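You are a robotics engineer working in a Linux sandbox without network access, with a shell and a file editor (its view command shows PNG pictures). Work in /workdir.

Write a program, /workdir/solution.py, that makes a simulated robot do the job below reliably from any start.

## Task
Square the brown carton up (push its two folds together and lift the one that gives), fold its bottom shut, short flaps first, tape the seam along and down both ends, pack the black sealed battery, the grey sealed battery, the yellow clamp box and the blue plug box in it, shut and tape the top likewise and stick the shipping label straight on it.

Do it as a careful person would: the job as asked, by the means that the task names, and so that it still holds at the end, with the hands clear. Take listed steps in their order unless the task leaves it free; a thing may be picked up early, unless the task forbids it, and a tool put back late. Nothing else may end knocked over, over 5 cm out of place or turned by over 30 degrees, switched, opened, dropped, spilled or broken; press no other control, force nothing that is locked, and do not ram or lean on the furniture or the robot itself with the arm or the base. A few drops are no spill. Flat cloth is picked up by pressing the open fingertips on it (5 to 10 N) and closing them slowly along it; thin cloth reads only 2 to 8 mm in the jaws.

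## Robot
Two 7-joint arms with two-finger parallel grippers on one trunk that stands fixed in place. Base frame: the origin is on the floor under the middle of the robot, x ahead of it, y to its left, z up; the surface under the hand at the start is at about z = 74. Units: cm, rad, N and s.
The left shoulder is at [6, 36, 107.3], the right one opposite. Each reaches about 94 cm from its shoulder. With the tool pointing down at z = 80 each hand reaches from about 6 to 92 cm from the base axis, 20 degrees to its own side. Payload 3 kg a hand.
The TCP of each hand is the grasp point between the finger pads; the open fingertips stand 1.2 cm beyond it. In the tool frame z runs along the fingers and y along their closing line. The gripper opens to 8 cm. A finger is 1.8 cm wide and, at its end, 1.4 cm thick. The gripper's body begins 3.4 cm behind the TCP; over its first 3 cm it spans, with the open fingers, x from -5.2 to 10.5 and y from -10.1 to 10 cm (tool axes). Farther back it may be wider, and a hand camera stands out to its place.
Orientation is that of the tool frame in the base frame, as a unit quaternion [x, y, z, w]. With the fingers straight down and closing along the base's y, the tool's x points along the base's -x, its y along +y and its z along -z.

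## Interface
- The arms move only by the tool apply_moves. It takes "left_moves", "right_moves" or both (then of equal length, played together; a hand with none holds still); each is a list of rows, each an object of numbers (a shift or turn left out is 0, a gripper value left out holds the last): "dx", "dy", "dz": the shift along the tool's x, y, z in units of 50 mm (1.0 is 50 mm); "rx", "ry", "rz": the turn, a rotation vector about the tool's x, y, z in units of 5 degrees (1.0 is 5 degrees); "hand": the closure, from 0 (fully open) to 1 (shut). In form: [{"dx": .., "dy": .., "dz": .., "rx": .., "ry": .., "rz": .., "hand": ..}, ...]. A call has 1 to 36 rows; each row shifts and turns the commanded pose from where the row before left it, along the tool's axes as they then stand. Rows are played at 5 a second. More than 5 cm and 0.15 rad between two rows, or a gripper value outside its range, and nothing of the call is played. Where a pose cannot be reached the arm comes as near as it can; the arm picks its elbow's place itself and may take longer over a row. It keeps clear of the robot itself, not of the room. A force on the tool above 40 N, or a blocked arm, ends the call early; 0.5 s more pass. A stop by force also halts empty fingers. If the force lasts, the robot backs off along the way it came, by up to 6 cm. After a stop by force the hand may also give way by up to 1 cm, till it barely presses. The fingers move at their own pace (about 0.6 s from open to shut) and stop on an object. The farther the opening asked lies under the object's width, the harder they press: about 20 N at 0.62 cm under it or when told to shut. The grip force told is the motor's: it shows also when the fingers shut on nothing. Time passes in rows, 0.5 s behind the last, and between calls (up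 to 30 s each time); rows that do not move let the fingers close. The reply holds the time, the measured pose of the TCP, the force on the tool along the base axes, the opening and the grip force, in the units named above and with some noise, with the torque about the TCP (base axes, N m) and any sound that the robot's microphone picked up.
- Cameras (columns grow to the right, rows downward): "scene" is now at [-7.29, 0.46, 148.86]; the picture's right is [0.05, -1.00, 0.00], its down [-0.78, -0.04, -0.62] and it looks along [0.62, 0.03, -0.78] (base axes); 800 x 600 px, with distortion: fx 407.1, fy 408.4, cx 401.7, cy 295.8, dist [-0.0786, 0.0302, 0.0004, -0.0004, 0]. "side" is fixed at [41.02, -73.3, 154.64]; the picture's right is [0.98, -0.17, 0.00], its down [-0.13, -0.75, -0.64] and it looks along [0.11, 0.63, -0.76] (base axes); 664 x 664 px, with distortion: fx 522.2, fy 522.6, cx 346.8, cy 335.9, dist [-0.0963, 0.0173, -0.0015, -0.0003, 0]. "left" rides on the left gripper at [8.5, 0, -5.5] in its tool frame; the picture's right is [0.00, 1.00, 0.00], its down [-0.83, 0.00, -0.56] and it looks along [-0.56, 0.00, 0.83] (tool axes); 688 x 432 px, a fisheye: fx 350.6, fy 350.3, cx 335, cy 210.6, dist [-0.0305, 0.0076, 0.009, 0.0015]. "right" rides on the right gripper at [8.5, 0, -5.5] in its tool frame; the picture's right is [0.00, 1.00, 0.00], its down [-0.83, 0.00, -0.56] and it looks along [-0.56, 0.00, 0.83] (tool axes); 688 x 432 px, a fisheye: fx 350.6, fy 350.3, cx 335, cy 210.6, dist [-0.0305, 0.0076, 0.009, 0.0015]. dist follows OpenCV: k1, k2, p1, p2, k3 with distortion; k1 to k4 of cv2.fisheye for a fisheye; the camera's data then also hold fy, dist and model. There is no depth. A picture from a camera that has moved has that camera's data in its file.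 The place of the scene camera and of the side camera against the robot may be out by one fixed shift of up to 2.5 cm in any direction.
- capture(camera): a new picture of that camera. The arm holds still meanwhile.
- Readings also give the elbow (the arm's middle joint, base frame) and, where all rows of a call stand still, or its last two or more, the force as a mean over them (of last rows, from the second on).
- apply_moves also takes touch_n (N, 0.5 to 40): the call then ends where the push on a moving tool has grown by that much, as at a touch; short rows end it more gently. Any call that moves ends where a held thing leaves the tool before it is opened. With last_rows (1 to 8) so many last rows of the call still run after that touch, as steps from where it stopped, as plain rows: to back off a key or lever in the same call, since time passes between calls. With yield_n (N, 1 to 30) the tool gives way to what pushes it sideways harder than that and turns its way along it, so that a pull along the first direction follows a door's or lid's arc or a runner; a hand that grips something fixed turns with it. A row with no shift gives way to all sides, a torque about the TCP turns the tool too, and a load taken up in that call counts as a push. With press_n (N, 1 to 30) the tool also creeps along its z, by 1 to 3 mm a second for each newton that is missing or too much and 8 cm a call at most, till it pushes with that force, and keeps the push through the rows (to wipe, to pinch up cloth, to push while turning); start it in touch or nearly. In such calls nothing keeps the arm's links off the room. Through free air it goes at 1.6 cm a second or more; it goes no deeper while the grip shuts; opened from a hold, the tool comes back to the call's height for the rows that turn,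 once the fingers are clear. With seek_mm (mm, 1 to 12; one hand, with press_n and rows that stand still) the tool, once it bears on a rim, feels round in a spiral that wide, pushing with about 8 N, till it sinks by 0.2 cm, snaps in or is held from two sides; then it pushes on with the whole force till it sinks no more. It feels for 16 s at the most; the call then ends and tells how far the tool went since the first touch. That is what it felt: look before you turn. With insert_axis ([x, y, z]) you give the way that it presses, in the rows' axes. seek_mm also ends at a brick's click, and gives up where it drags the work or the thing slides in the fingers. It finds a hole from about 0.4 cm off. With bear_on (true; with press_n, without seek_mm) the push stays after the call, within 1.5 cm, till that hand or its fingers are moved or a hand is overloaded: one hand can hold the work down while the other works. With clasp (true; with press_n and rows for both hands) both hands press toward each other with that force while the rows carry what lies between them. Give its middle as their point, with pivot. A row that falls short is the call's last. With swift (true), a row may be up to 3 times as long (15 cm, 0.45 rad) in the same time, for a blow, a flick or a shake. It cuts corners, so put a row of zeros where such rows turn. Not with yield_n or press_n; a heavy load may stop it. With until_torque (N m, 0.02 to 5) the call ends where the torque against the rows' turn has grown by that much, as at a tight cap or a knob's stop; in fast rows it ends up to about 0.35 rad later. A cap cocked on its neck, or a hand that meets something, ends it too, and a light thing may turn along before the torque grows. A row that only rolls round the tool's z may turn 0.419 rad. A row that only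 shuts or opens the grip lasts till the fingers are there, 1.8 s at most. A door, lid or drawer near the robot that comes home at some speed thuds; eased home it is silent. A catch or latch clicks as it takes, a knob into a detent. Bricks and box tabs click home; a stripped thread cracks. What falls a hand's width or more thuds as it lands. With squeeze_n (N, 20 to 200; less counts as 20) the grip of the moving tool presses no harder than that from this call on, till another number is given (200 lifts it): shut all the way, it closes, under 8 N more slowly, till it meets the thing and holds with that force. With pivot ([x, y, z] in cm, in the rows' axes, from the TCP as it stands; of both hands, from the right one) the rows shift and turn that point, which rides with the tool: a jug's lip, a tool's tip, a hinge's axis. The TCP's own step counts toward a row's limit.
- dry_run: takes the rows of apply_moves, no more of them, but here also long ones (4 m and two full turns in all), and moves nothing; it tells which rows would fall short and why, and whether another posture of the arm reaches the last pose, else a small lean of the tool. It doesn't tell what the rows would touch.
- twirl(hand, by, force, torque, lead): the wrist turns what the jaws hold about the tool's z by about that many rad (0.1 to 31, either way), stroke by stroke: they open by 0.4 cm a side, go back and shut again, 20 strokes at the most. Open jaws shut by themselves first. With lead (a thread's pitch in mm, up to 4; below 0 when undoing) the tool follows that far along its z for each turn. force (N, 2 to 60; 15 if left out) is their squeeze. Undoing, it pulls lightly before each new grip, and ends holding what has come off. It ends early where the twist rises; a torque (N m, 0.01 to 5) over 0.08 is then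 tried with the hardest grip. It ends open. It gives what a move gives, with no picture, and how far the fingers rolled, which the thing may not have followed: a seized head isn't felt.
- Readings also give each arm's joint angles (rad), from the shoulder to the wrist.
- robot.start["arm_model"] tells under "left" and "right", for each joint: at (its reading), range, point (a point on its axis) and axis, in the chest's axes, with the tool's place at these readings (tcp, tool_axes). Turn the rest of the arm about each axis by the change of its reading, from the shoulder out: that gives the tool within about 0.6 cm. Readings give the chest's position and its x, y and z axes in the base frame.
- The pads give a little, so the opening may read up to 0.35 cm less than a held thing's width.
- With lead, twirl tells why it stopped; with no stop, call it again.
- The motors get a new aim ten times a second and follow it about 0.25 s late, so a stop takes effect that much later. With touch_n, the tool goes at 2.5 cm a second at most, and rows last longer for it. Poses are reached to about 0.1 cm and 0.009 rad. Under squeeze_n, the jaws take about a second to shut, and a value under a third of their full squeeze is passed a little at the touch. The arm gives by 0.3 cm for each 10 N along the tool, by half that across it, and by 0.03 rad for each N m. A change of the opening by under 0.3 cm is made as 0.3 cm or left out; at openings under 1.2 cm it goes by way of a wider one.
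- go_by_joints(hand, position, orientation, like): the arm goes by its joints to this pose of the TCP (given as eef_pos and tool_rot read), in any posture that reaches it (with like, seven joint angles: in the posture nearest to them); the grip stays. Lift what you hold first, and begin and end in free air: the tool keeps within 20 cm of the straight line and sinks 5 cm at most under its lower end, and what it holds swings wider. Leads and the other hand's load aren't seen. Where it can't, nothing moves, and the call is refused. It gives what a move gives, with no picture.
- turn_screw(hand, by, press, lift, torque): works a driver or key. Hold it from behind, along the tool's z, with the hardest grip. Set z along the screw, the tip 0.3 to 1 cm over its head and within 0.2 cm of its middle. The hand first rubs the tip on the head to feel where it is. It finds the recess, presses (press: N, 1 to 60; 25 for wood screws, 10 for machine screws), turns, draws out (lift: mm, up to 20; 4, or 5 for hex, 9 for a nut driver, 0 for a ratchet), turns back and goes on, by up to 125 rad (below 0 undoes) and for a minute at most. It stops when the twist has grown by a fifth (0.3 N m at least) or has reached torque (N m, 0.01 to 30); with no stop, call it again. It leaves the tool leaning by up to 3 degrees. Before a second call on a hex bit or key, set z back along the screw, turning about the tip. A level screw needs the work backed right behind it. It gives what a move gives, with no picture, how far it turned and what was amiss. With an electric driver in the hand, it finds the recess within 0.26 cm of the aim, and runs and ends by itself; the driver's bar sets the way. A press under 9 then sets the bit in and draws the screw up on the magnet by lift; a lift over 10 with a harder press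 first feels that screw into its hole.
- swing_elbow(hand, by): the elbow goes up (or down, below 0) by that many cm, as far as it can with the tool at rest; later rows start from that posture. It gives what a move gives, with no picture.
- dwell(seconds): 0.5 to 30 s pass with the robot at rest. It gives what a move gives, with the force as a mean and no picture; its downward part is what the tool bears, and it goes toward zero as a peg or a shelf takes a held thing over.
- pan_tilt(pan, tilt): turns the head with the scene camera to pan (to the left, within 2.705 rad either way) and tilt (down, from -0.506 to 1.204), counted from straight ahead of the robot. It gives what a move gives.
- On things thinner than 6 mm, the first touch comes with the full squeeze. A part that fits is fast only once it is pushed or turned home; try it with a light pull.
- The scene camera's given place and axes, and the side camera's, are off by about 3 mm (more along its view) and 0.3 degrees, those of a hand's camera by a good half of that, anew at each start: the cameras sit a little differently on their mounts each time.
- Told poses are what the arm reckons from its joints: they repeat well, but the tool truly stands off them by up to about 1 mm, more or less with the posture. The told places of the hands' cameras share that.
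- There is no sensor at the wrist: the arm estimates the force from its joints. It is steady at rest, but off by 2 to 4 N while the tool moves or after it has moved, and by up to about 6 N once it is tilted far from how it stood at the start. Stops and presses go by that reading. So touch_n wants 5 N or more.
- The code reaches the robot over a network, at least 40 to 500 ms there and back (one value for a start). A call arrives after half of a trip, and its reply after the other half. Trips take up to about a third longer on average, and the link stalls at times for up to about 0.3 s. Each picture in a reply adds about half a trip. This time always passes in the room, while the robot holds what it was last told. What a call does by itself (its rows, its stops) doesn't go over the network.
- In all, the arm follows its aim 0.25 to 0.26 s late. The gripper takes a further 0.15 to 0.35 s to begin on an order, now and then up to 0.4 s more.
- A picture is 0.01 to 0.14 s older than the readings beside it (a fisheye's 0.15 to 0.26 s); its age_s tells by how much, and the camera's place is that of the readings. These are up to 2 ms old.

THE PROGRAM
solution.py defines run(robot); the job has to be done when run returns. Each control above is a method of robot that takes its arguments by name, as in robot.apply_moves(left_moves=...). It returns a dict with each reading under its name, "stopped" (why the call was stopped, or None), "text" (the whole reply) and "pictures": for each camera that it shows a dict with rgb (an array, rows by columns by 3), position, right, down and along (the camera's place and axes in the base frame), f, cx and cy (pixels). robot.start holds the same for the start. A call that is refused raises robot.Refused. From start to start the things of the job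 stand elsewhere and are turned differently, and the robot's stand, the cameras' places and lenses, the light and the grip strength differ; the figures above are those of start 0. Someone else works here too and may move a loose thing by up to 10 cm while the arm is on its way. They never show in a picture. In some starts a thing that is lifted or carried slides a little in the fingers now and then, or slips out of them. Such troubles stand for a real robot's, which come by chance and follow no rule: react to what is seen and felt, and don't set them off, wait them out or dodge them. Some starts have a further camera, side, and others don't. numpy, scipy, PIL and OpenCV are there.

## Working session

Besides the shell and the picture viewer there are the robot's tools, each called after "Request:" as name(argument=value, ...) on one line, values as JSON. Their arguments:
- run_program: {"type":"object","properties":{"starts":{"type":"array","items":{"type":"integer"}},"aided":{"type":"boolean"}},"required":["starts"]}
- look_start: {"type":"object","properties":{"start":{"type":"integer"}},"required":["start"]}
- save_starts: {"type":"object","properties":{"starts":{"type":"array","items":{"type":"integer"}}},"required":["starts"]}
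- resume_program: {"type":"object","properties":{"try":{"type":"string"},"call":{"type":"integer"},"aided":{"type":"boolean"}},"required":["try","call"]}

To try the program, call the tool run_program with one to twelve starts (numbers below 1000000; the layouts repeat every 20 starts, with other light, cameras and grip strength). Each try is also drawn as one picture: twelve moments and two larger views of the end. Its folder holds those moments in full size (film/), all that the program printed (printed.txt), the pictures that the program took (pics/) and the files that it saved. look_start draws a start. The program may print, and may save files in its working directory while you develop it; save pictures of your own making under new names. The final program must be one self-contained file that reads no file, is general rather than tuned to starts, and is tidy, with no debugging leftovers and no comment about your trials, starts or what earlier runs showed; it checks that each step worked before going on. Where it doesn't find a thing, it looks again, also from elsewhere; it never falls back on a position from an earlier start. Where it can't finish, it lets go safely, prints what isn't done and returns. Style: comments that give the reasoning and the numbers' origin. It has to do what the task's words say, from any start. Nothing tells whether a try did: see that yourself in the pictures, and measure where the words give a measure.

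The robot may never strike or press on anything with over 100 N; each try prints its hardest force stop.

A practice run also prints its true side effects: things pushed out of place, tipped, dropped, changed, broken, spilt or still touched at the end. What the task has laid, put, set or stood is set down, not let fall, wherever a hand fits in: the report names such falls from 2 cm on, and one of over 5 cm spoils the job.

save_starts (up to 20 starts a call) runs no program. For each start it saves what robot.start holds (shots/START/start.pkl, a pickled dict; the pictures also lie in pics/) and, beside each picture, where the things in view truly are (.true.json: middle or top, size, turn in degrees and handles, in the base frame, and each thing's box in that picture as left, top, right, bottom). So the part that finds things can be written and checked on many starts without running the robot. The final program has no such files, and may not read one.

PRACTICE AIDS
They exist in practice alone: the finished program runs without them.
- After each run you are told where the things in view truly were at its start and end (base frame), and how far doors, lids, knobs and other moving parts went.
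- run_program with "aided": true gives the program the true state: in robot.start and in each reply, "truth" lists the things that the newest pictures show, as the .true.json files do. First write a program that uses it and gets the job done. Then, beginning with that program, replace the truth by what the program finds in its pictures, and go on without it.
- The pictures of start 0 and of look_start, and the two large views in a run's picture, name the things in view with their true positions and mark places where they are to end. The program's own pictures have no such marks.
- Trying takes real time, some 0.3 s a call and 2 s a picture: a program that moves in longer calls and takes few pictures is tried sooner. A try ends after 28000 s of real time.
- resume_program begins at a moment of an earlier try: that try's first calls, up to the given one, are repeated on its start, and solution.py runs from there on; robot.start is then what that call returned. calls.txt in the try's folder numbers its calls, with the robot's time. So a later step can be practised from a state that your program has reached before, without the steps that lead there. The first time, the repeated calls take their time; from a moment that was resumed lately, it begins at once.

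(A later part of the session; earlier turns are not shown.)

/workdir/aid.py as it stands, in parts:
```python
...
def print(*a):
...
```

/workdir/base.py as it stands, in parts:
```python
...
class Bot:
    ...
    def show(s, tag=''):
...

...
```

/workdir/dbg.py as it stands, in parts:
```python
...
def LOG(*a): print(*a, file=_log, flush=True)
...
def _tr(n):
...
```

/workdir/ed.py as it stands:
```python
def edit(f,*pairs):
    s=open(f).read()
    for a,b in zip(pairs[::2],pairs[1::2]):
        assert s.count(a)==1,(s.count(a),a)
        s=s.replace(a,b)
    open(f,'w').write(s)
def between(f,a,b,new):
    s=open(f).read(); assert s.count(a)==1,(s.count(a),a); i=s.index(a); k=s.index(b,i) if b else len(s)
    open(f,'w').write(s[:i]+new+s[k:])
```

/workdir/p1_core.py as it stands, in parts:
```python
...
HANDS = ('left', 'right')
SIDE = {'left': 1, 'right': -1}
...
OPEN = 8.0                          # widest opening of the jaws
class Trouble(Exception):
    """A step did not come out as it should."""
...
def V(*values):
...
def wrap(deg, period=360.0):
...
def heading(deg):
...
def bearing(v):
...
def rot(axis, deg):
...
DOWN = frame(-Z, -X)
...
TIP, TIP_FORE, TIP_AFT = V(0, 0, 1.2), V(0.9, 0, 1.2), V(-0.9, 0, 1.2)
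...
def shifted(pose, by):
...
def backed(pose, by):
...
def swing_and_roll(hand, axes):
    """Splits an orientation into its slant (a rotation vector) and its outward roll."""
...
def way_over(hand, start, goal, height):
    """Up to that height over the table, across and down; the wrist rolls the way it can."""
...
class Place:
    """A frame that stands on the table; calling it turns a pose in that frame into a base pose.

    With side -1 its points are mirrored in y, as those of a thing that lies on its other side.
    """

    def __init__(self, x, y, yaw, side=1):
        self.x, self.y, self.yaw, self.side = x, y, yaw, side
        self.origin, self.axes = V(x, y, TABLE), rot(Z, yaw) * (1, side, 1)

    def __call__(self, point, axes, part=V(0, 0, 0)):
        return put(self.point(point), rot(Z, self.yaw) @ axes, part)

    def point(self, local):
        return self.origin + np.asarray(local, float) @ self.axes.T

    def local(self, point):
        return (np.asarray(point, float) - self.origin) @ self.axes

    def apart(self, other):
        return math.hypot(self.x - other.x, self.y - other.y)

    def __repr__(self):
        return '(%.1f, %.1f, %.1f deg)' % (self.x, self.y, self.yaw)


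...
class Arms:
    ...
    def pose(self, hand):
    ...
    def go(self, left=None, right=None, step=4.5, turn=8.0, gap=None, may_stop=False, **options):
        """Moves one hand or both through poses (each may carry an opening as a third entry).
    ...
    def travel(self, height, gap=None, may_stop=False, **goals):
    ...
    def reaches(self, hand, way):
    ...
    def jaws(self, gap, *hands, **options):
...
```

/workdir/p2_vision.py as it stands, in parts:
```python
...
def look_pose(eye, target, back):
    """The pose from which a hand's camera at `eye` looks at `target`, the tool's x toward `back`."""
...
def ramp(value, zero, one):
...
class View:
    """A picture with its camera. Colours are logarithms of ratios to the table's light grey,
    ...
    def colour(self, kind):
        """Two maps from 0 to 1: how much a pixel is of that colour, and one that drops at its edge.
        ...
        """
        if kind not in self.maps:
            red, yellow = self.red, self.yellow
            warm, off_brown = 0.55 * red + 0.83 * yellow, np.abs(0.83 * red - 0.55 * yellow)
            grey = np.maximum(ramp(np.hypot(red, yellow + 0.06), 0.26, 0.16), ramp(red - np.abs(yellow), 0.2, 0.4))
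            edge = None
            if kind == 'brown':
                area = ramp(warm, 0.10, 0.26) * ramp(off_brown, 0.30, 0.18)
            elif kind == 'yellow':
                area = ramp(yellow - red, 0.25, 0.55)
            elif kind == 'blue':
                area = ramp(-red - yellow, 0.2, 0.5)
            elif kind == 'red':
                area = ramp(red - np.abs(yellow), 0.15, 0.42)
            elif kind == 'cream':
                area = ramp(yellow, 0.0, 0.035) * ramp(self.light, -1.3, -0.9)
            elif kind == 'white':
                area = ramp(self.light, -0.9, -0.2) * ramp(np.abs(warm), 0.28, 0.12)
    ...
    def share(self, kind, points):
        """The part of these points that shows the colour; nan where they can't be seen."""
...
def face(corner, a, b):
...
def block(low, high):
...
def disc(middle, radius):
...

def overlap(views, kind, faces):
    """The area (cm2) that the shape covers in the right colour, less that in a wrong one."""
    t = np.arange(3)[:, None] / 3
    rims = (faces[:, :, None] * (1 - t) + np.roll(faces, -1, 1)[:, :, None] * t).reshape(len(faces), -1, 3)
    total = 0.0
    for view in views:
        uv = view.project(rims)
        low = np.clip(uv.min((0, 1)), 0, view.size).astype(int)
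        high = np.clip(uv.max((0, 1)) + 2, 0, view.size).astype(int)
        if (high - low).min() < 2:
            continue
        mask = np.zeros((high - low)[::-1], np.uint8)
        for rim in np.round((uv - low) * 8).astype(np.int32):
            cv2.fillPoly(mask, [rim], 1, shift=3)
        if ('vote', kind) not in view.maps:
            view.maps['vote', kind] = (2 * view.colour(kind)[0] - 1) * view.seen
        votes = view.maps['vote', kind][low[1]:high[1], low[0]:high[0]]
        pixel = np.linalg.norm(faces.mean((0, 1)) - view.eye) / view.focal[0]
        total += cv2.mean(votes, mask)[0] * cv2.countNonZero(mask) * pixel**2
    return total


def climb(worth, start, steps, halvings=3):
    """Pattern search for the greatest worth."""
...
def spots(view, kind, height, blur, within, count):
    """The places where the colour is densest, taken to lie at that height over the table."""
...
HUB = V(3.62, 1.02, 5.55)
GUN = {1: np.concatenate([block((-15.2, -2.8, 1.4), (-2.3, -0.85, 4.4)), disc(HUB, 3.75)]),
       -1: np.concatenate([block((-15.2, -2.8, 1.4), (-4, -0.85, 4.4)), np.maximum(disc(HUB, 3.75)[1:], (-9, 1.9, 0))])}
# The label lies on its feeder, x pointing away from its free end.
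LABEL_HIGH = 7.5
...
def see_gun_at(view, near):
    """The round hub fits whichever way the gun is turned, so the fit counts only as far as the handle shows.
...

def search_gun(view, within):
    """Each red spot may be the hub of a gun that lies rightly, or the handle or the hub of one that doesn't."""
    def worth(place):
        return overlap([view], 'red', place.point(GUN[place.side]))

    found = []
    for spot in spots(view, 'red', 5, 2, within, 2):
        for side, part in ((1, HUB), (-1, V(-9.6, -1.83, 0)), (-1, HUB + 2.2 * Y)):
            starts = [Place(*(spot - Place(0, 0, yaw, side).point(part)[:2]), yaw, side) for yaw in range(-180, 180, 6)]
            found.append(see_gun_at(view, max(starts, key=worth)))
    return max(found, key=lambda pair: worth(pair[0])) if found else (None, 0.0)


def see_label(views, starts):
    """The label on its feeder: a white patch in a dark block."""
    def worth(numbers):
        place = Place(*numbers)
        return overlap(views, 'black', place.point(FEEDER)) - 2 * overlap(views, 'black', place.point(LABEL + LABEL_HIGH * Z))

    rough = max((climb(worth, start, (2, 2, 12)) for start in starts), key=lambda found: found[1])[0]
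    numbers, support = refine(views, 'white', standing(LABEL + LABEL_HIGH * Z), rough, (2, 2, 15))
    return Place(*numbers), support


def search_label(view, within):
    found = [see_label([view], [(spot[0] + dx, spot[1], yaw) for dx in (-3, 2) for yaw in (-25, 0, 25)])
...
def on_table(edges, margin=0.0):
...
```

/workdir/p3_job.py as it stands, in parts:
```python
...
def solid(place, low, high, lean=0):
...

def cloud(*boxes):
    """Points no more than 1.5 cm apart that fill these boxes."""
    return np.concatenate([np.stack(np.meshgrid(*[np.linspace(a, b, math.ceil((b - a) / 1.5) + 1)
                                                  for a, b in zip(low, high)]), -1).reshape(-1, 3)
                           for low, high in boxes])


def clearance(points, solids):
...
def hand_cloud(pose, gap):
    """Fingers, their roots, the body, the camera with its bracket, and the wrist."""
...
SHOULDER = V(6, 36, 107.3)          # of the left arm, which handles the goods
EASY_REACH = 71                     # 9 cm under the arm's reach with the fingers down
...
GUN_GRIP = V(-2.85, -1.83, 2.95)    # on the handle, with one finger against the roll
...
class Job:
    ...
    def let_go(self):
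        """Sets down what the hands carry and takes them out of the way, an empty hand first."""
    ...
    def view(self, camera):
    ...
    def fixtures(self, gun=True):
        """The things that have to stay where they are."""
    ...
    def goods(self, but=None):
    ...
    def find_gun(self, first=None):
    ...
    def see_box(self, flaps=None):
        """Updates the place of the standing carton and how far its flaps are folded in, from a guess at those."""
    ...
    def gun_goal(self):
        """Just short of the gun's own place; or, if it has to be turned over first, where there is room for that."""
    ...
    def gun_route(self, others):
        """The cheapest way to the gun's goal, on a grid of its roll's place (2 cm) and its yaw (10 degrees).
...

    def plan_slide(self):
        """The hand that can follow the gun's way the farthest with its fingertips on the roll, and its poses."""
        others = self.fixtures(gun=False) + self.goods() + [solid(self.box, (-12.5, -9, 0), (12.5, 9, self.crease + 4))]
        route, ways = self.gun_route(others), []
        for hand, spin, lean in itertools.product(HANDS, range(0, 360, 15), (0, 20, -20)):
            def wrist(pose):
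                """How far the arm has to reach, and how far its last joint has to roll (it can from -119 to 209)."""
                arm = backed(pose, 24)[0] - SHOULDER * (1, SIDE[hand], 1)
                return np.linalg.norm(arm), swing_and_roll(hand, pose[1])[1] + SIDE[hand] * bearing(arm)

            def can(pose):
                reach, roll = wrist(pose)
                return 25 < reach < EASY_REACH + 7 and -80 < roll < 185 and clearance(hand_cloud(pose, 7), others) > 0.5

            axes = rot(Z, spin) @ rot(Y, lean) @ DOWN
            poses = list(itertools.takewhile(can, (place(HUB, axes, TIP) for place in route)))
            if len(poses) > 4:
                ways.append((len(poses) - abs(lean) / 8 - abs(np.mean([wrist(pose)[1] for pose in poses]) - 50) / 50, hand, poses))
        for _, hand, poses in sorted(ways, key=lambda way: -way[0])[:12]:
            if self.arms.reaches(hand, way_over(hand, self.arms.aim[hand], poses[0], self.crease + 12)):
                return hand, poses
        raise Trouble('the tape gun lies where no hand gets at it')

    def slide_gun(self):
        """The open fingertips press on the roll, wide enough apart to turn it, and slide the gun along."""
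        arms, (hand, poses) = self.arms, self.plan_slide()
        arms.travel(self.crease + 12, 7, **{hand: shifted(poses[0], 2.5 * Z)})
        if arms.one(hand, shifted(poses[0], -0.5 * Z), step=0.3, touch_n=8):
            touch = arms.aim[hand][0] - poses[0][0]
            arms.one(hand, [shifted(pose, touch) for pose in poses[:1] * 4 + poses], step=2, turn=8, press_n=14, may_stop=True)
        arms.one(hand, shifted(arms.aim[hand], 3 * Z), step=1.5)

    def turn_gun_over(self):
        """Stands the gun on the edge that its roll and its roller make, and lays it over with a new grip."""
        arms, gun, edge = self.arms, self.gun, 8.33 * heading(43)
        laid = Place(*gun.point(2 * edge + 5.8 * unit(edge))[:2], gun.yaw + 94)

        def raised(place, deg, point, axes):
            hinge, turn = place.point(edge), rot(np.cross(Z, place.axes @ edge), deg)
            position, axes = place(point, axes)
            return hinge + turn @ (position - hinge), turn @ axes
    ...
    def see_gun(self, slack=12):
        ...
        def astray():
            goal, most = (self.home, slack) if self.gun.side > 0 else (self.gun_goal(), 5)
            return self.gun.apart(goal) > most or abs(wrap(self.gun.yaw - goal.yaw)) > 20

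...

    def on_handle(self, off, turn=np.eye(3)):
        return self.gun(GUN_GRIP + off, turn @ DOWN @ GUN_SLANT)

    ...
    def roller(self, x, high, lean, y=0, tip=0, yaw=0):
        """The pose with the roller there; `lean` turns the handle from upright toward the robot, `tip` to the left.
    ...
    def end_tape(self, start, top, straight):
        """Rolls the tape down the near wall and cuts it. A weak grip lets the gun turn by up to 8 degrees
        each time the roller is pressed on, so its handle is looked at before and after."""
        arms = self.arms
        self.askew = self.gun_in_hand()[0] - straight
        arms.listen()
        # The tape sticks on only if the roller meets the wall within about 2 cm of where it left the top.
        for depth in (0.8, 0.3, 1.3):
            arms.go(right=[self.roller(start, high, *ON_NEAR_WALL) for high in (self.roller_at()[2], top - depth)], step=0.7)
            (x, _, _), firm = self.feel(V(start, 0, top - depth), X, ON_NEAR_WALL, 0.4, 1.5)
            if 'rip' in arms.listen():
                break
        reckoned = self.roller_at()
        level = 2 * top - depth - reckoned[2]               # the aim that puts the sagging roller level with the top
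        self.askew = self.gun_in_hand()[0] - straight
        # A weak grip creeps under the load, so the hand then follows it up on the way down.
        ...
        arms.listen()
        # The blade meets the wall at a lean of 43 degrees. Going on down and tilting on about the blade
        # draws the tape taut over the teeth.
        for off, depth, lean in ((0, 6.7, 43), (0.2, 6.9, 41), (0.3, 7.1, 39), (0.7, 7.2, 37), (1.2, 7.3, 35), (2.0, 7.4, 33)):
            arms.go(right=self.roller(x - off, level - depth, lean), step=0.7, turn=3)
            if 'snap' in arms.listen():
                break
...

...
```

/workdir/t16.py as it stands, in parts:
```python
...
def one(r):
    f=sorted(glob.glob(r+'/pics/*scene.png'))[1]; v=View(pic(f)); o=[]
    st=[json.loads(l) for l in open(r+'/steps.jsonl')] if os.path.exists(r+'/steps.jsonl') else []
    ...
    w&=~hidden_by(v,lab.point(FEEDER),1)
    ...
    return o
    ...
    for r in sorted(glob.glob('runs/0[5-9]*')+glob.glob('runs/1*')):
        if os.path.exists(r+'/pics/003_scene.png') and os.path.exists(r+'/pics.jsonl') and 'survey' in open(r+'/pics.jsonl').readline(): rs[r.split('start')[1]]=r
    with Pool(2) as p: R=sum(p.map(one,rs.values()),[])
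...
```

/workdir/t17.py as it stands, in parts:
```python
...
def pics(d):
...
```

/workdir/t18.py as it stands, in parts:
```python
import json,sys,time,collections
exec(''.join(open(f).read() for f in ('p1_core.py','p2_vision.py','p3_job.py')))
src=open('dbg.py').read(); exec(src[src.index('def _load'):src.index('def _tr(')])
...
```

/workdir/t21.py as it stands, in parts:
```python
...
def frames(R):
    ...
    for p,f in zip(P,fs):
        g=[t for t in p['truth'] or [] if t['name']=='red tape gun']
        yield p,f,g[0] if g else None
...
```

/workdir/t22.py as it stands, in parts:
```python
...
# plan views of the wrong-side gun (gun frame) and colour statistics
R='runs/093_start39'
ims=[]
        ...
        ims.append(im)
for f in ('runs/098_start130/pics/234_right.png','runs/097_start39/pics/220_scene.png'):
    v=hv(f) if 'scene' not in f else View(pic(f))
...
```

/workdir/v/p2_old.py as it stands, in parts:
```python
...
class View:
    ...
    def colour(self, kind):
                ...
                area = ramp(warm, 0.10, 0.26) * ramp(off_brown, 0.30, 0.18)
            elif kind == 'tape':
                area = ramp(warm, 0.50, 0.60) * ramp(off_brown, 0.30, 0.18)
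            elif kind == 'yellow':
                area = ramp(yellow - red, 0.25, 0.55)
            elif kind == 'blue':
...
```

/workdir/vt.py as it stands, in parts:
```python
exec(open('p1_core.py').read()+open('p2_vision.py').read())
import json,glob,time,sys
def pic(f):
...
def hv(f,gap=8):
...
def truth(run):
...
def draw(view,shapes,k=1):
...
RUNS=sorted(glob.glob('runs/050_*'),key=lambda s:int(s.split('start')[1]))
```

View /workdir/v/a.png

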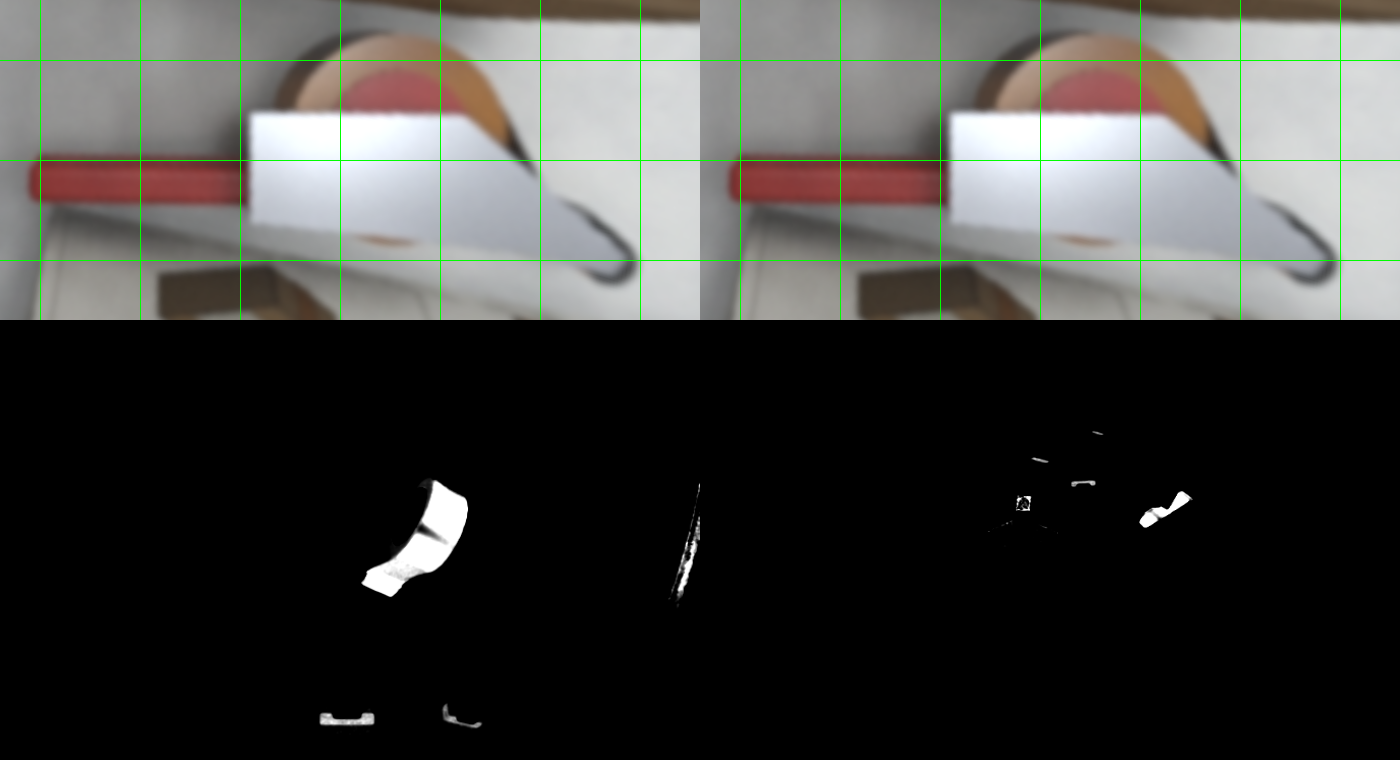

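```bash
cd /workdir && cp p2_vision.py v/p2_before_edge.py && cp p3_job.py v/p3_before_edge.py && cat > e.py <<'E'
from ed import *
edit('p2_vision.py',
"""            elif kind == 'yellow':
""","""            elif kind == 'tape':
                area = ramp(red, 0.24, 0.34) * ramp(np.abs(yellow - red - 0.32), 0.38, 0.23)
            elif kind == 'yellow':
""",
'''def overlap(views, kind, faces):
    """The area (cm2) that the shape covers in the right colour, less that in a wrong one."""
    t = np.arange(3)[:, None] / 3
''','''def overlap(views, kind, faces, covers=()):
    """The area (cm2) that the shape covers in the right colour, less that in a wrong one.

    What lies behind the faces in `covers` is left out.
    """
    shown, faces, t = len(faces), np.concatenate([faces, *covers]), np.arange(3)[:, None] / 3
''',
'''        for rim in np.round((uv - low) * 8).astype(np.int32):
            cv2.fillPoly(mask, [rim], 1, shift=3)
''','''        for k, rim in enumerate(np.round((uv - low) * 8).astype(np.int32)):
            cv2.fillPoly(mask, [rim], int(k < shown), shift=3)
''',
'''GUN = {1: np.concatenate([block((-15.2, -2.8, 1.4), (-2.3, -0.85, 4.4)), disc(HUB, 3.75)]),
       -1: np.concatenate([block((-15.2, -2.8, 1.4), (-4, -0.85, 4.4)), np.maximum(disc(HUB, 3.75)[1:], (-9, 1.9, 0))])}
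''','''HANDLE, HUB_FACE = block((-15.2, -2.8, 1.4), (-2.3, -0.85, 4.4)), disc(HUB, 3.75)
GUN = {1: np.concatenate([HANDLE, HUB_FACE]),
       -1: np.concatenate([np.minimum(HANDLE, (-4, 9, 9)), np.maximum(HUB_FACE[1:], (-9, 1.9, 0))])}
# That plate, and the roll of tape with the stretch that runs from it to the roller.
PLATE = np.array([[(-4.2, 1.9, 0), (6.8, 1.9, 0), (15.4, -6, 0), (-4.2, -3.6, 0)]])
ROLL_MIDDLE = HUB - 2.6 * Z
ROLL = np.concatenate([disc(ROLL_MIDDLE + 2.4 * Z, 5), disc(ROLL_MIDDLE - 2.4 * Z, 5), [face(V(7.3, 4.4, 0.55), V(7.9, -8.5, 0), 4.8 * Z)],
                       [face(ROLL_MIDDLE + 5 * heading(a) - 2.4 * Z, 2.59 * heading(a + 105), 4.8 * Z) for a in range(0, 360, 30)]])
# How a fallen gun can rest: its side (0 on edge, with the plate toward -y), its turn, and the height of its roll's middle.
# On edge it stands on the roll and the handle's end, on the roll and the head, or on the handle's end and the head.
RESTS = ((1, np.eye(3), 2.95), (-1, rot(X, 180), 2.85), (0, rot(Y, -20) @ rot(X, -90), 5), (0, rot(Y, 30) @ rot(X, -90), 5),
         (0, rot(Y, 186) @ rot(X, -90), 6.1))
''')
between('p2_vision.py','def search_gun(view','def see_label(','''def search_gun(view, within):
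    """Tries each way of resting at the places where tape shows. A gun on edge is told by its roll's place alone."""
    def worth(rest, numbers):
        def placed(faces):
            return Place(*numbers).point((faces - ROLL_MIDDLE) @ rest[1].T + rest[2] * Z)

        from_hub = Place(*numbers).local(view.eye) @ rest[1][:, 2] > 0
        hub, plate = placed(HUB_FACE - 5.2 * Z * (not from_hub)), [] if from_hub else [placed(PLATE)]
        return (overlap([view], 'tape', placed(ROLL), [hub, *plate])
                + overlap([view], 'red', np.concatenate([placed(HANDLE), hub]), plate))

    starts = [(*spot, yaw) for spot in spots(view, 'tape', 5, 3.5, within, 2) for yaw in range(-180, 180, 15)]
    if not starts:
        return None, 0.0
    found = [(*climb(lambda p: worth(rest, p), start, (2, 2, 12), 2), rest)
             for rest in RESTS for start in sorted(starts, key=lambda start: worth(rest, start))[-3:]]
    (x, y, yaw), _, (side, _, high) = max(found, key=lambda one: one[1])
    DBG[:] = [sorted([(round(f[1]), [r is f[2] for r in RESTS].index(True)) for f in found])[::-1]]
    if side:
        return see_gun_at(view, Place(*(V(x, y) - Place(0, 0, yaw, side).point(HUB)[:2]), wrap(yaw), side))
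    top = Place(x, y, yaw).point(cloud(((-1.5, -1.5, high + 4.5), (1.5, 1.5, high + 4.5))))
    return Place(x, y, yaw, 0), np.nan_to_num(view.share('tape', top))


''')
E
PYTHONPATH=. python3 e.py
cat > t23.py <<'E'
from t21 import *
import vt
vt.DBG=[]
exec("def cloud(*boxes):\n    return np.concatenate([np.stack(np.meshgrid(*[np.linspace(a, b, math.ceil((b - a) / 1.5) + 1) for a, b in zip(low, high)]), -1).reshape(-1, 3) for low, high in boxes])",vars(vt))
def one(f,g):
    v=hv(f) if 'scene' not in f else View(pic(f)); t=time.time()
    p,fit=search_gun(v,on_table((22,100,-70,70)))
    if p is None: print(f,None); return
    seen=[];[seen.append(x) for x in vt.DBG[0] if x[1] not in [s[1] for s in seen]]
    print(f[5:].replace('/pics',''),'T',g['centre'][:2],g['yaw'],g['tilt'],'|',p,p.side,'%.2f'%fit,seen[:3],'%.1fs'%(time.time()-t))
if sys.argv[1]=='e':
  for R in ('093_start39','094_start39','097_start39','098_start130'):
    for p,f,g in frames('runs/'+R):
        if g and g['tilt']>20 and g['centre'][2]<84 and p['gap']['right']>3 and int(f.split('/')[-1][:3])<290: one(f,g)
else:
  for R in RUNS:
    one(sorted(glob.glob(R+'/pics/*scene.png'))[1],truth(R)['red tape gun'])
E
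python3 t23.py e
```

```text
runs/093_start39/pics/221_left.png None
094_start39/221_left.png T [71.1, 5.3] -75.0 90 | (71.9, 2.9, -75.0 deg) 0 0.67 [(65, 2), (62, 4), (28, 3)] 1.0s
094_start39/224_right.png T [71.1, 5.3] -75.0 90 | (72.6, 1.7, -75.0 deg) 0 0.98 [(62, 2), (20, 4), (19, 3)] 1.0s
097_start39/220_scene.png T [53.7, -28.8] -64.0 90 | (55.7, -33.6, -63.0 deg) 0 0.90 [(92, 2), (38, 4), (1, 1)] 0.9s
runs/097_start39/pics/222_left.png None
097_start39/228_left.png T [53.7, -28.8] -64.0 90 | (53.9, -39.3, 105.0 deg) 0 0.00 [(30, 4), (28, 0), (8, 3)] 1.0s
097_start39/236_scene.png T [45.0, -23.8] -51.0 90 | (46.3, -26.3, -48.0 deg) 0 0.34 [(0, 3), (-14, 1), (-24, 2)] 0.7s
runs/097_start39/pics/238_left.png None
097_start39/244_left.png T [45.0, -23.8] -51.0 90 | (44.1, -36.0, -90.0 deg) 0 0.00 [(13, 4), (12, 3), (12, 2)] 0.9s
097_start39/247_right.png T [45.0, -23.8] -51.0 90 | (46.5, -25.9, -51.0 deg) 0 0.67 [(95, 3), (78, 2), (75, 4)] 0.9s
097_start39/251_left.png T [45.0, -23.8] -51.0 90 | (46.1, -26.1, -57.0 deg) 0 0.75 [(57, 3), (38, 4), (21, 1)] 1.0s
runs/097_start39/pics/254_left.png None
097_start39/257_right.png T [45.0, -23.8] -51.0 90 | (47.0, -26.2, -48.0 deg) 0 0.70 [(84, 3), (37, 2), (14, 4)] 0.9s
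097_start39/266_scene.png T [52.0, -18.4] -59.0 90 | (54.4, -22.9, -57.0 deg) 0 0.93 [(95, 2), (30, 4), (6, 1)] 1.1s
097_start39/274_left.png T [52.0, -18.4] -59.0 90 | (53.6, -32.5, -84.0 deg) 0 0.00 [(30, 4), (29, 3), (29, 1)] 1.1s
097_start39/277_right.png T [52.0, -18.4] -59.0 90 | (53.8, -21.4, -57.0 deg) 0 0.67 [(66, 2), (29, 3), (27, 4)] 1.0s
runs/097_start39/pics/284_left.png None
098_start130/220_left.png T [53.6, -16.4] -26.0 90 | (56.9, -21.1, 117.0 deg) 0 0.49 [(4, 2), (0, 3), (-3, 1)] 1.1s
runs/098_start130/pics/221_right.png None
098_start130/223_scene.png T [53.6, -16.4] -26.0 90 | (57.9, -16.9, 153.0 deg) 0 0.55 [(64, 4), (29, 2), (1, 3)] 1.2s
098_start130/228_right.png T [53.6, -16.4] -26.0 90 | (56.5, -18.1, 153.0 deg) 0 0.98 [(72, 4), (58, 2), (42, 3)] 1.0s
098_start130/231_left.png T [53.6, -16.4] -26.0 90 | (55.1, -32.1, -87.0 deg) 0 0.00 [(14, 4), (12, 3), (7, 2)] 1.1s
098_start130/234_right.png T [53.6, -16.4] -26.0 90 | (56.4, -17.9, 153.0 deg) 0 0.83 [(93, 4), (51, 2), (33, 3)] 1.2s
098_start130/249_scene.png T [54.0, -16.1] -25.0 90 | (58.8, -16.4, 156.0 deg) 0 0.67 [(64, 4), (25, 2), (-1, 3)] 1.1s
098_start130/254_right.png T [54.0, -16.1] -25.0 90 | (56.8, -18.1, -27.0 deg) 0 0.85 [(62, 2), (60, 4), (48, 3)] 0.9s
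098_start130/260_right.png T [54.0, -16.1] -25.0 90 | (56.8, -17.5, 156.0 deg) 0 0.88 [(90, 4), (50, 2), (33, 3)] 0.9s
runs/098_start130/pics/267_left.png None
098_start130/283_left.png T [54.0, -16.0] -25.0 90 | (58.2, -20.6, 120.0 deg) 0 0.41 [(-3, 2), (-8, 3), (-8, 1)] 0.9s
098_start130/284_right.png T [54.0, -16.0] -25.0 90 | (19.4, 47.9, -18.0 deg) 1 0.00 [(0, 3), (0, 0), (-28, 2)] 1.0s
098_start130/286_scene.png T [54.0, -16.0] -25.0 90 | (58.8, -16.4, 156.0 deg) 0 0.67 [(62, 4), (28, 2), (0, 3)] 0.9s
```

```bash
cd /workdir && cat > e.py <<'E'
from ed import *
edit('p2_vision.py',
"""    starts = [(*spot, yaw) for spot in spots(view, 'tape', 5, 3.5, within, 2) for yaw in range(-180, 180, 15)]
""","""    starts = [(*spot, yaw) for kind in ('tape', 'red') for spot in spots(view, kind, 5, 2, within, 2) for yaw in range(-180, 180, 15)]
""",
"""    (x, y, yaw), _, (side, _, high) = max(""","""    (x, y, yaw), area, (side, _, _) = max(""",
"""    top = Place(x, y, yaw).point(cloud(((-1.5, -1.5, high + 4.5), (1.5, 1.5, high + 4.5))))
    return Place(x, y, yaw, 0), np.nan_to_num(view.share('tape', top))
""","""    return Place(x, y, yaw, 0), area / 100              # about 100 cm2 of it show from any side
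""",
"at the places where tape shows.","at the places where tape or red shows.")
E
PYTHONPATH=. python3 e.py; python3 t23.py f | cut -c5-150 | sed 's/start//; s/003_scene.png//; s/ deg//' | awk '{print}' | cut -c1-120; python3 t23.py e | grep "scene\|093" | cut -c1-150
```

```text
0/ T [50.1, -49.4] 31.0 0 | (49.8, -50.6, 31.3) 1 0.93 [(146, 0), (61, 1), (23, 2)] 1.2s
1/ T [39.4, -34.7] 34.0 0 | (38.1, -34.2, 34.5) 1 0.84 [(118, 0), (38, 1), (14, 2)] 1.3s
2/ T [45.0, -32.8] 33.0 0 | (43.6, -32.9, 33.3) 1 0.80 [(123, 0), (46, 1), (12, 4)] 1.5s
3/ T [39.7, -41.1] 35.0 0 | (41.8, -42.7, 35.4) 1 0.86 [(129, 0), (49, 1), (26, 2)] 1.1s
4/ T [44.0, -41.4] 34.0 0 | (44.2, -42.9, 34.3) 1 0.91 [(128, 0), (50, 1), (12, 2)] 1.1s
6/ T [49.5, -40.6] 35.0 0 | (47.8, -41.3, 35.3) 1 0.91 [(125, 0), (49, 1), (15, 2)] 1.1s
7/ T [39.4, -45.4] 33.0 0 | (38.8, -45.7, 32.9) 1 0.84 [(134, 0), (46, 1), (16, 2)] 1.1s
8/ T [58.6, -40.8] 12.0 0 | (59.3, -40.3, 12.5) 1 0.89 [(130, 0), (50, 1), (15, 4)] 1.4s
9/ T [39.9, -33.3] 33.0 0 | (39.7, -34.1, 33.3) 1 0.95 [(128, 0), (43, 1), (14, 2)] 1.1s
10/ T [54.9, -52.7] 32.0 0 | (54.1, -52.7, 32.1) 1 0.89 [(145, 0), (61, 1), (20, 2)] 1.2s
12/ T [39.6, -44.1] 36.0 0 | (40.6, -42.9, 36.1) 1 0.85 [(117, 0), (39, 1), (17, 2)] 1.1s
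14/ T [42.0, -37.3] 43.0 0 | (43.7, -36.8, 43.7) 1 0.88 [(115, 0), (37, 1), (24, 2)] 1.2s
093_start39/221_left.png T [71.2, 7.5] -102.0 176 | (87.4, -8.8, 135.0 deg) 0 0.00 [(0, 2), (-13, 1), (-26, 3)] 1.1s
097_start39/220_scene.png T [53.7, -28.8] -64.0 90 | (57.2, -34.5, -60.0 deg) 0 0.84 [(84, 2), (31, 4), (-9, 3)] 0.8s
097_start39/236_scene.png T [45.0, -23.8] -51.0 90 | (46.1, -26.4, -48.0 deg) 0 0.03 [(3, 3), (-19, 1), (-22, 2)] 0.8s
097_start39/266_scene.png T [52.0, -18.4] -59.0 90 | (54.0, -22.5, -57.0 deg) 0 0.94 [(94, 2), (32, 4), (6, 3)] 0.8s
098_start130/223_scene.png T [53.6, -16.4] -26.0 90 | (57.9, -16.9, -207.0 deg) 0 0.63 [(63, 4), (28, 2), (6, 3)] 1.1s
098_start130/249_scene.png T [54.0, -16.1] -25.0 90 | (58.8, -16.4, 156.0 deg) 0 0.64 [(64, 4), (25, 2), (5, 3)] 1.1s
098_start130/286_scene.png T [54.0, -16.0] -25.0 90 | (58.8, -16.4, 156.0 deg) 0 0.62 [(62, 4), (28, 2), (4, 3)] 1.2s
```

```bash
cd /workdir && cat > e.py <<'E'
from ed import *
edit('p2_vision.py',
"""    starts = [(*spot, yaw) for kind in ('tape', 'red') for spot in spots(view, kind, 5, 2, within, 2) for yaw in range(-180, 180, 15)]
""","""    starts = [(*(spot + ahead * heading(yaw)[:2]), yaw) for kind, ahead in (('tape', 0), ('red', 0), ('red', 12.5))
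              for spot in spots(view, kind, 5, 2, within, 2) for yaw in range(-180, 180, 15)]
""",
"Tries each way of resting at the places where tape or red shows. A gun on edge is told by its roll's place alone.",
"Tries each way of resting where its tape, its hub or its handle may show. On edge, its place is its roll's.")
E
PYTHONPATH=. python3 e.py; python3 t23.py e | grep "scene\|093\|094" | cut -c1-150; ls runs | grep "09[1-6]"; cat > t24.py <<'E'
from t21 import *
for R in sorted(glob.glob('runs/09[1-6]_start39')):
    print(R,[(f.split('/')[-1],g['tilt']) for p,f,g in frames(R) if g and g['tilt']>100])
E
python3 t24.py
```

```text
093_start39/221_left.png T [71.2, 7.5] -102.0 176 | (74.5, 44.1, 54.0 deg) 0 0.00 [(0, 4), (0, 3), (-7, 1)] 1.1s
094_start39/221_left.png T [71.1, 5.3] -75.0 90 | (72.4, 1.8, -75.0 deg) 0 0.86 [(86, 2), (66, 4), (29, 3)] 1.6s
094_start39/224_right.png T [71.1, 5.3] -75.0 90 | (72.7, 2.0, -72.0 deg) 0 0.62 [(62, 2), (20, 4), (20, 3)] 1.2s
097_start39/220_scene.png T [53.7, -28.8] -64.0 90 | (55.8, -33.2, -63.0 deg) 0 0.94 [(94, 2), (31, 4), (0, 1)] 1.3s
097_start39/236_scene.png T [45.0, -23.8] -51.0 90 | (46.1, -26.4, -48.0 deg) 0 0.03 [(3, 3), (-14, 1), (-21, 2)] 1.5s
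097_start39/266_scene.png T [52.0, -18.4] -59.0 90 | (54.0, -22.5, -57.0 deg) 0 0.94 [(94, 2), (32, 4), (6, 3)] 2.0s
098_start130/223_scene.png T [53.6, -16.4] -26.0 90 | (57.9, -16.9, -207.0 deg) 0 0.63 [(63, 4), (25, 2), (6, 3)] 1.4s
098_start130/249_scene.png T [54.0, -16.1] -25.0 90 | (58.8, -16.4, 156.0 deg) 0 0.64 [(64, 4), (28, 2), (6, 1)] 1.6s
098_start130/286_scene.png T [54.0, -16.0] -25.0 90 | (58.8, -16.4, 156.0 deg) 0 0.62 [(62, 4), (24, 2), (7, 1)] 1.8s
091_start39
092_start37
093_start39
094_start39
095_start10
095_start36
095_start39
095_start4
095_start9
096_start9
runs/091_start39 []
runs/093_start39 [('221_left.png', 176)]
runs/094_start39 []
runs/095_start39 []
```

```bash
cd /workdir && cat > t25.py <<'E'
from t21 import *
v=hv('runs/093_start39/pics/221_left.png')
W=on_table((22,100,-70,70))
print(spots(v,'tape',5,2,W,2),spots(v,'red',5,2,W,2), see_gun_at(v,Place(71.2,7.5,-102,-1)))
g=lambda k:cv2.cvtColor((v.colour(k)[0]*255).astype(np.uint8),cv2.COLOR_GRAY2BGR)
cv2.imwrite('v/a.png',cv2.resize(np.hstack([draw(v,[Place(71.2,7.5,-102,-1).point(GUN[-1])]),g('tape'),g('red')]),None,fx=.7,fy=.7))
E
python3 t25.py
```

```text
[] [array([74.53658259, 17.57600545]), array([67.44546694,  5.16655306])] ((71.0, 7.9, -101.6 deg), np.float64(0.6811158610628797))
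```

View /workdir/v/a.png

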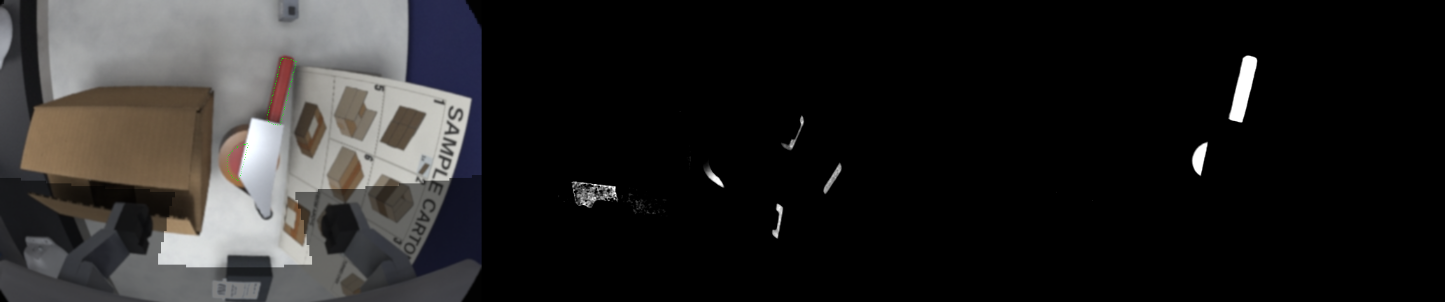

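```bash
cd /workdir && cat > e.py <<'E'
from ed import *
edit('p2_vision.py',
"""        return (overlap([view], 'tape', placed(ROLL), [hub, *plate])
                + overlap(""","""        return (overlap([view], 'tape', placed(ROLL), [hub, *plate]) / 2       # its gloss makes the tape the worse witness
                + overlap(""",
"area / 100              # about 100 cm2 of it show from any side","area / 65               # about that much shows from any side")
E
PYTHONPATH=. python3 e.py; python3 t23.py e | grep -v "None\| 0.0[0-9] " | cut -c1-150
```

```text
093_start39/221_left.png T [71.2, 7.5] -102.0 176 | (71.0, 7.9, -101.6 deg) -1 0.68 [(8, 1), (0, 4), (0, 3)] 1.2s
094_start39/221_left.png T [71.1, 5.3] -75.0 90 | (72.4, 1.8, -75.0 deg) 0 0.98 [(63, 2), (53, 4), (26, 3)] 1.4s
094_start39/224_right.png T [71.1, 5.3] -75.0 90 | (72.7, 2.0, -72.0 deg) 0 0.63 [(41, 2), (15, 4), (7, 3)] 1.1s
097_start39/220_scene.png T [53.7, -28.8] -64.0 90 | (55.8, -33.2, -63.0 deg) 0 1.06 [(69, 2), (23, 4), (8, 3)] 1.3s
097_start39/228_left.png T [53.7, -28.8] -64.0 90 | (54.5, -39.5, -75.0 deg) 0 0.47 [(31, 2), (24, 0), (5, 4)] 1.3s
097_start39/236_scene.png T [45.0, -23.8] -51.0 90 | (46.1, -26.4, -48.0 deg) 0 0.26 [(17, 3), (0, 2), (-8, 1)] 1.4s
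097_start39/244_left.png T [45.0, -23.8] -51.0 90 | (52.8, -43.8, -75.0 deg) 0 0.38 [(24, 2), (9, 1), (7, 4)] 1.3s
097_start39/247_right.png T [45.0, -23.8] -51.0 90 | (46.6, -26.0, -51.0 deg) 0 1.06 [(69, 3), (55, 4), (41, 2)] 1.3s
097_start39/251_left.png T [45.0, -23.8] -51.0 90 | (46.2, -26.2, -57.0 deg) 0 0.79 [(52, 3), (36, 4), (32, 2)] 1.5s
097_start39/257_right.png T [45.0, -23.8] -51.0 90 | (46.5, -25.7, -48.0 deg) 0 1.00 [(65, 3), (28, 4), (28, 2)] 1.7s
097_start39/266_scene.png T [52.0, -18.4] -59.0 90 | (53.9, -22.4, -57.0 deg) 0 1.07 [(69, 2), (20, 4), (9, 3)] 1.8s
097_start39/274_left.png T [52.0, -18.4] -59.0 90 | (56.1, -30.8, 114.0 deg) 0 0.24 [(16, 3), (15, 1), (13, 4)] 1.7s
097_start39/277_right.png T [52.0, -18.4] -59.0 90 | (54.0, -21.7, -57.0 deg) 0 0.73 [(47, 2), (19, 4), (13, 3)] 1.6s
098_start130/220_left.png T [53.6, -16.4] -26.0 90 | (57.4, -21.5, 120.0 deg) 0 -0.04 [(-3, 2), (-7, 3), (-18, 1)] 0.8s
098_start130/221_right.png T [53.6, -16.4] -26.0 90 | (54.4, -22.8, -45.0 deg) 0 0.23 [(15, 2), (10, 3), (7, 0)] 1.2s
098_start130/223_scene.png T [53.6, -16.4] -26.0 90 | (58.4, -16.9, 153.0 deg) 0 0.80 [(52, 4), (28, 2), (14, 3)] 1.8s
098_start130/228_right.png T [53.6, -16.4] -26.0 90 | (56.1, -18.1, 153.0 deg) 0 0.73 [(47, 4), (36, 2), (22, 3)] 1.5s
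098_start130/231_left.png T [53.6, -16.4] -26.0 90 | (55.0, -32.0, -90.0 deg) 0 0.10 [(6, 4), (4, 3), (4, 2)] 1.1s
098_start130/234_right.png T [53.6, -16.4] -26.0 90 | (56.6, -18.0, 153.0 deg) 0 1.05 [(68, 4), (42, 2), (21, 3)] 1.7s
098_start130/249_scene.png T [54.0, -16.1] -25.0 90 | (58.8, -16.4, 156.0 deg) 0 0.81 [(53, 4), (27, 2), (11, 3)] 1.8s
098_start130/254_right.png T [54.0, -16.1] -25.0 90 | (56.5, -17.5, 156.0 deg) 0 0.71 [(46, 4), (38, 2), (23, 3)] 1.3s
098_start130/260_right.png T [54.0, -16.1] -25.0 90 | (56.5, -17.1, -204.0 deg) 0 1.01 [(66, 4), (40, 2), (22, 3)] 1.6s
098_start130/283_left.png T [54.0, -16.0] -25.0 90 | (58.3, -21.5, 120.0 deg) 0 -0.10 [(-7, 2), (-11, 3), (-12, 1)] 1.0s
098_start130/284_right.png T [54.0, -16.0] -25.0 90 | (54.3, -22.8, -45.0 deg) 0 0.20 [(13, 2), (9, 3), (8, 0)] 1.2s
098_start130/286_scene.png T [54.0, -16.0] -25.0 90 | (58.8, -15.7, 159.0 deg) 0 0.75 [(48, 4), (31, 2), (9, 3)] 2.0s
```

```bash
cd /workdir && cat > e.py <<'E'
from ed import *
edit('p1_core.py',"""    With side -1 its points are mirrored in y, as those of a thing that lies on its other side.
""","""    With side -1 its points are mirrored in y, as those of a thing that lies on its other side;
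    side 0 marks one that stands on edge.
""")
between('p3_job.py','    def plan_slide(self):','    def on_handle(self','''    def plan_slide(self):
        """The hand that can follow the gun's way the farthest with its fingertips on the roll, its opening and its poses.

        On a lying gun the fingers stand wide enough apart to turn it. One on edge is drawn over by its
        roll's top toward its plate (it falls after 5 cm), with the hand's body across it, clear of its ends.
        """
        others = self.fixtures(gun=False) + self.goods() + [solid(self.box, (-12.5, -9, 0), (12.5, 9, self.crease + 4))]
        gun, ways = self.gun, []
        if gun.side:
            route, spot, gap, spins = self.gun_route(others), HUB, 7, range(0, 360, 15)
        else:
            route = [Place(*(gun.origin + by * heading(gun.yaw - 90))[:2], gun.yaw) for by in range(8)]
            spot, gap, spins = 10.5 * Z, 0, [half + by for half in (0, 180) for by in range(-45, 46, 15)]
        for hand, spin, lean in itertools.product(HANDS, spins, (0, 20, -20)):
            def wrist(pose):
                """How far the arm has to reach, and how far its last joint has to roll (it can from -119 to 209)."""
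                arm = backed(pose, 24)[0] - SHOULDER * (1, SIDE[hand], 1)
                return np.linalg.norm(arm), swing_and_roll(hand, pose[1])[1] + SIDE[hand] * bearing(arm)

            def can(pose):
                reach, roll = wrist(pose)
                return 25 < reach < EASY_REACH + 7 and -80 < roll < 185 and clearance(hand_cloud(pose, gap), others) > 0.5

            axes = rot(Z, spin) @ rot(Y, lean) @ DOWN
            poses = list(itertools.takewhile(can, (place(spot, axes, TIP) for place in route)))
            if len(poses) > 4:
                ways.append((len(poses) - abs(lean) / 8 - abs(np.mean([wrist(pose)[1] for pose in poses]) - 50) / 50, hand, poses))
        for _, hand, poses in sorted(ways, key=lambda way: -way[0])[:12]:
            if self.arms.reaches(hand, way_over(hand, self.arms.aim[hand], poses[0], self.crease + 12)):
                return hand, gap, poses
        raise Trouble('the tape gun lies where no hand gets at it')

    def slide_gun(self):
        arms, (hand, gap, poses) = self.arms, self.plan_slide()
        arms.travel(self.crease + 12, gap, **{hand: shifted(poses[0], 2.5 * Z)})
        if arms.one(hand, shifted(poses[0], -1.2 * Z), step=0.3, touch_n=8):
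            touch = arms.aim[hand][0] - poses[0][0]
            arms.one(hand, [shifted(pose, touch) for pose in poses[:1] * 4 + poses], step=2, turn=8, press_n=14, may_stop=True)
        arms.one(hand, shifted(arms.aim[hand], 3 * Z), step=1.5)

    def stand_gun_on_edge(self):
        """Raises a gun that lies on its wrong side about the line from its roll's rim to its roller's."""
        arms, edge = self.arms, 8.33 * heading(43)
        hinge, (position, axes) = self.gun.point(edge), self.gun(GUN_GRIP - 2.8 * X, DOWN)
        turns = [rot(np.cross(Z, self.gun.axes @ edge), deg) for deg in range(0, 91, 10)]
        way = [(hinge + turn @ (position - hinge), turn @ axes) for turn in turns]
        arms.travel(30, 6, right=backed(way[0], 5))
        if arms.go(right=way[0], step=0.5, touch_n=12):
            raise Trouble('the fingers missed the tape gun')
        arms.jaws(0, 'right', squeeze_n=85)
        arms.go(right=way, step=1.2, turn=4, may_stop=True)
        arms.jaws(OPEN, 'right')
        arms.go(right=backed(arms.aim['right'], 8), step=1)

    def see_gun(self, slack=12):
        """Looks at the gun from close by. One that has fallen is first brought back to within `slack` of its place."""
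        def astray():
            goal, most = (self.home, slack) if self.gun.side > 0 else (self.gun_goal(), 5)
            return not self.gun.side or self.gun.apart(goal) > most or abs(wrap(self.gun.yaw - goal.yaw)) > 20

        for _ in range(16):
            before = self.gun
            if self.home and astray():
                self.slide_gun()
                self.find_gun()
                continue
            # Tilted toward the roll, the camera has the handle and the hub in one picture.
            self.arms.travel(self.crease + 12, OPEN, right=look_pose(before.point((-14, -2, 30)), before.point((-4, -1, 3)),
                                                                     -before.axes[:, 0]))
            self.gun, fit = see_gun_at(self.view('right'), before)
            if fit < 0.5:
                self.find_gun()
            elif self.gun.apart(before) < 3 and before.side < 0:
                self.stand_gun_on_edge()
                self.find_gun()
            elif self.gun.apart(before) < 3:
                self.home = self.home or self.gun
                if not astray():
                    return
        raise Trouble('the tape gun could not be brought back to its place')

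''')
edit('p2_vision.py',"""    DBG[:] = [sorted([(round(f[1]), [r is f[2] for r in RESTS].index(True)) for f in found])[::-1]]
""","")
edit('p3_job.py',"""        for off, depth, lean in ((0, 6.7, 43), (0.2, 6.9, 41), (0.3, 7.1, 39), (0.7, 7.2, 37), (1.2, 7.3, 35), (2.0, 7.4, 33)):
            arms.go(right=self.roller(x - off, level - depth, lean), step=0.7, turn=3)
""","""        for off, lean in ((0, 43), (0.3, 40), (0.9, 37), (1.6, 34), (2.4, 33)):
            arms.go(right=self.roller(x - off, level - 6.3, lean), step=0.7, turn=3)
""","Going on down and tilting on about the blade\n        # draws the tape taut over the teeth.","Tilting on about the blade draws the tape over its teeth.")
E
PYTHONPATH=. python3 e.py; grep -n "left the tool" runs/098_start130/log.txt | cut -c1-60; awk '$2>395 && $2<400' runs/098_start130/calls.txt | cut -c1-100; python3 - <<'E'
import json
P=[json.loads(l) for l in open('runs/098_start130/pics.jsonl')]
print([p['state']['home'] for p in P if p['state']['home']][0])
E
```

```text
79: 100.6 carry:327 L[78.4,8.4,88.0] F[2,-1,-1] g0.0  thud !
209: 397.2 run_tape:938 R[57.5,-17.7,93.6] F[1,-3,1] g0.0 B[
210:TROUBLE Trouble('stopped in row 14 (right hand): the hel
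174 397.2 s apply_moves
175 398.1 s apply_moves
176 399.3 s apply_moves
['#P', 54.695013192691206, -52.653151018846515, 31.726726143953524, 1]
```

```bash
cd /workdir && cat > e.py <<'E'
from ed import *
edit('p3_job.py',"            return not self.gun.side or self.gun.apart(goal)","            return self.gun.apart(goal)",
"            if self.home and astray():","            if not before.side or self.home and astray():")
E
PYTHONPATH=. python3 e.py; cat > x5.py <<'E'
def experiment(j,arms):
    j.home=Place(54.7,-52.65,31.7); j.let_go(); j.see_box(); j.find_gun()
    j.gun=Place(j.gun.x,j.gun.y,j.gun.yaw+180,0); j.slide_gun(); j.find_gun(); LOG('MARK')
    try: j.see_gun(3.5)
    finally: LOG('HOME',j.home,_tr('red tape gun'))
E
./mk x=x5.py 098_start130 4
```

```text
try 098_start130 call 157
```

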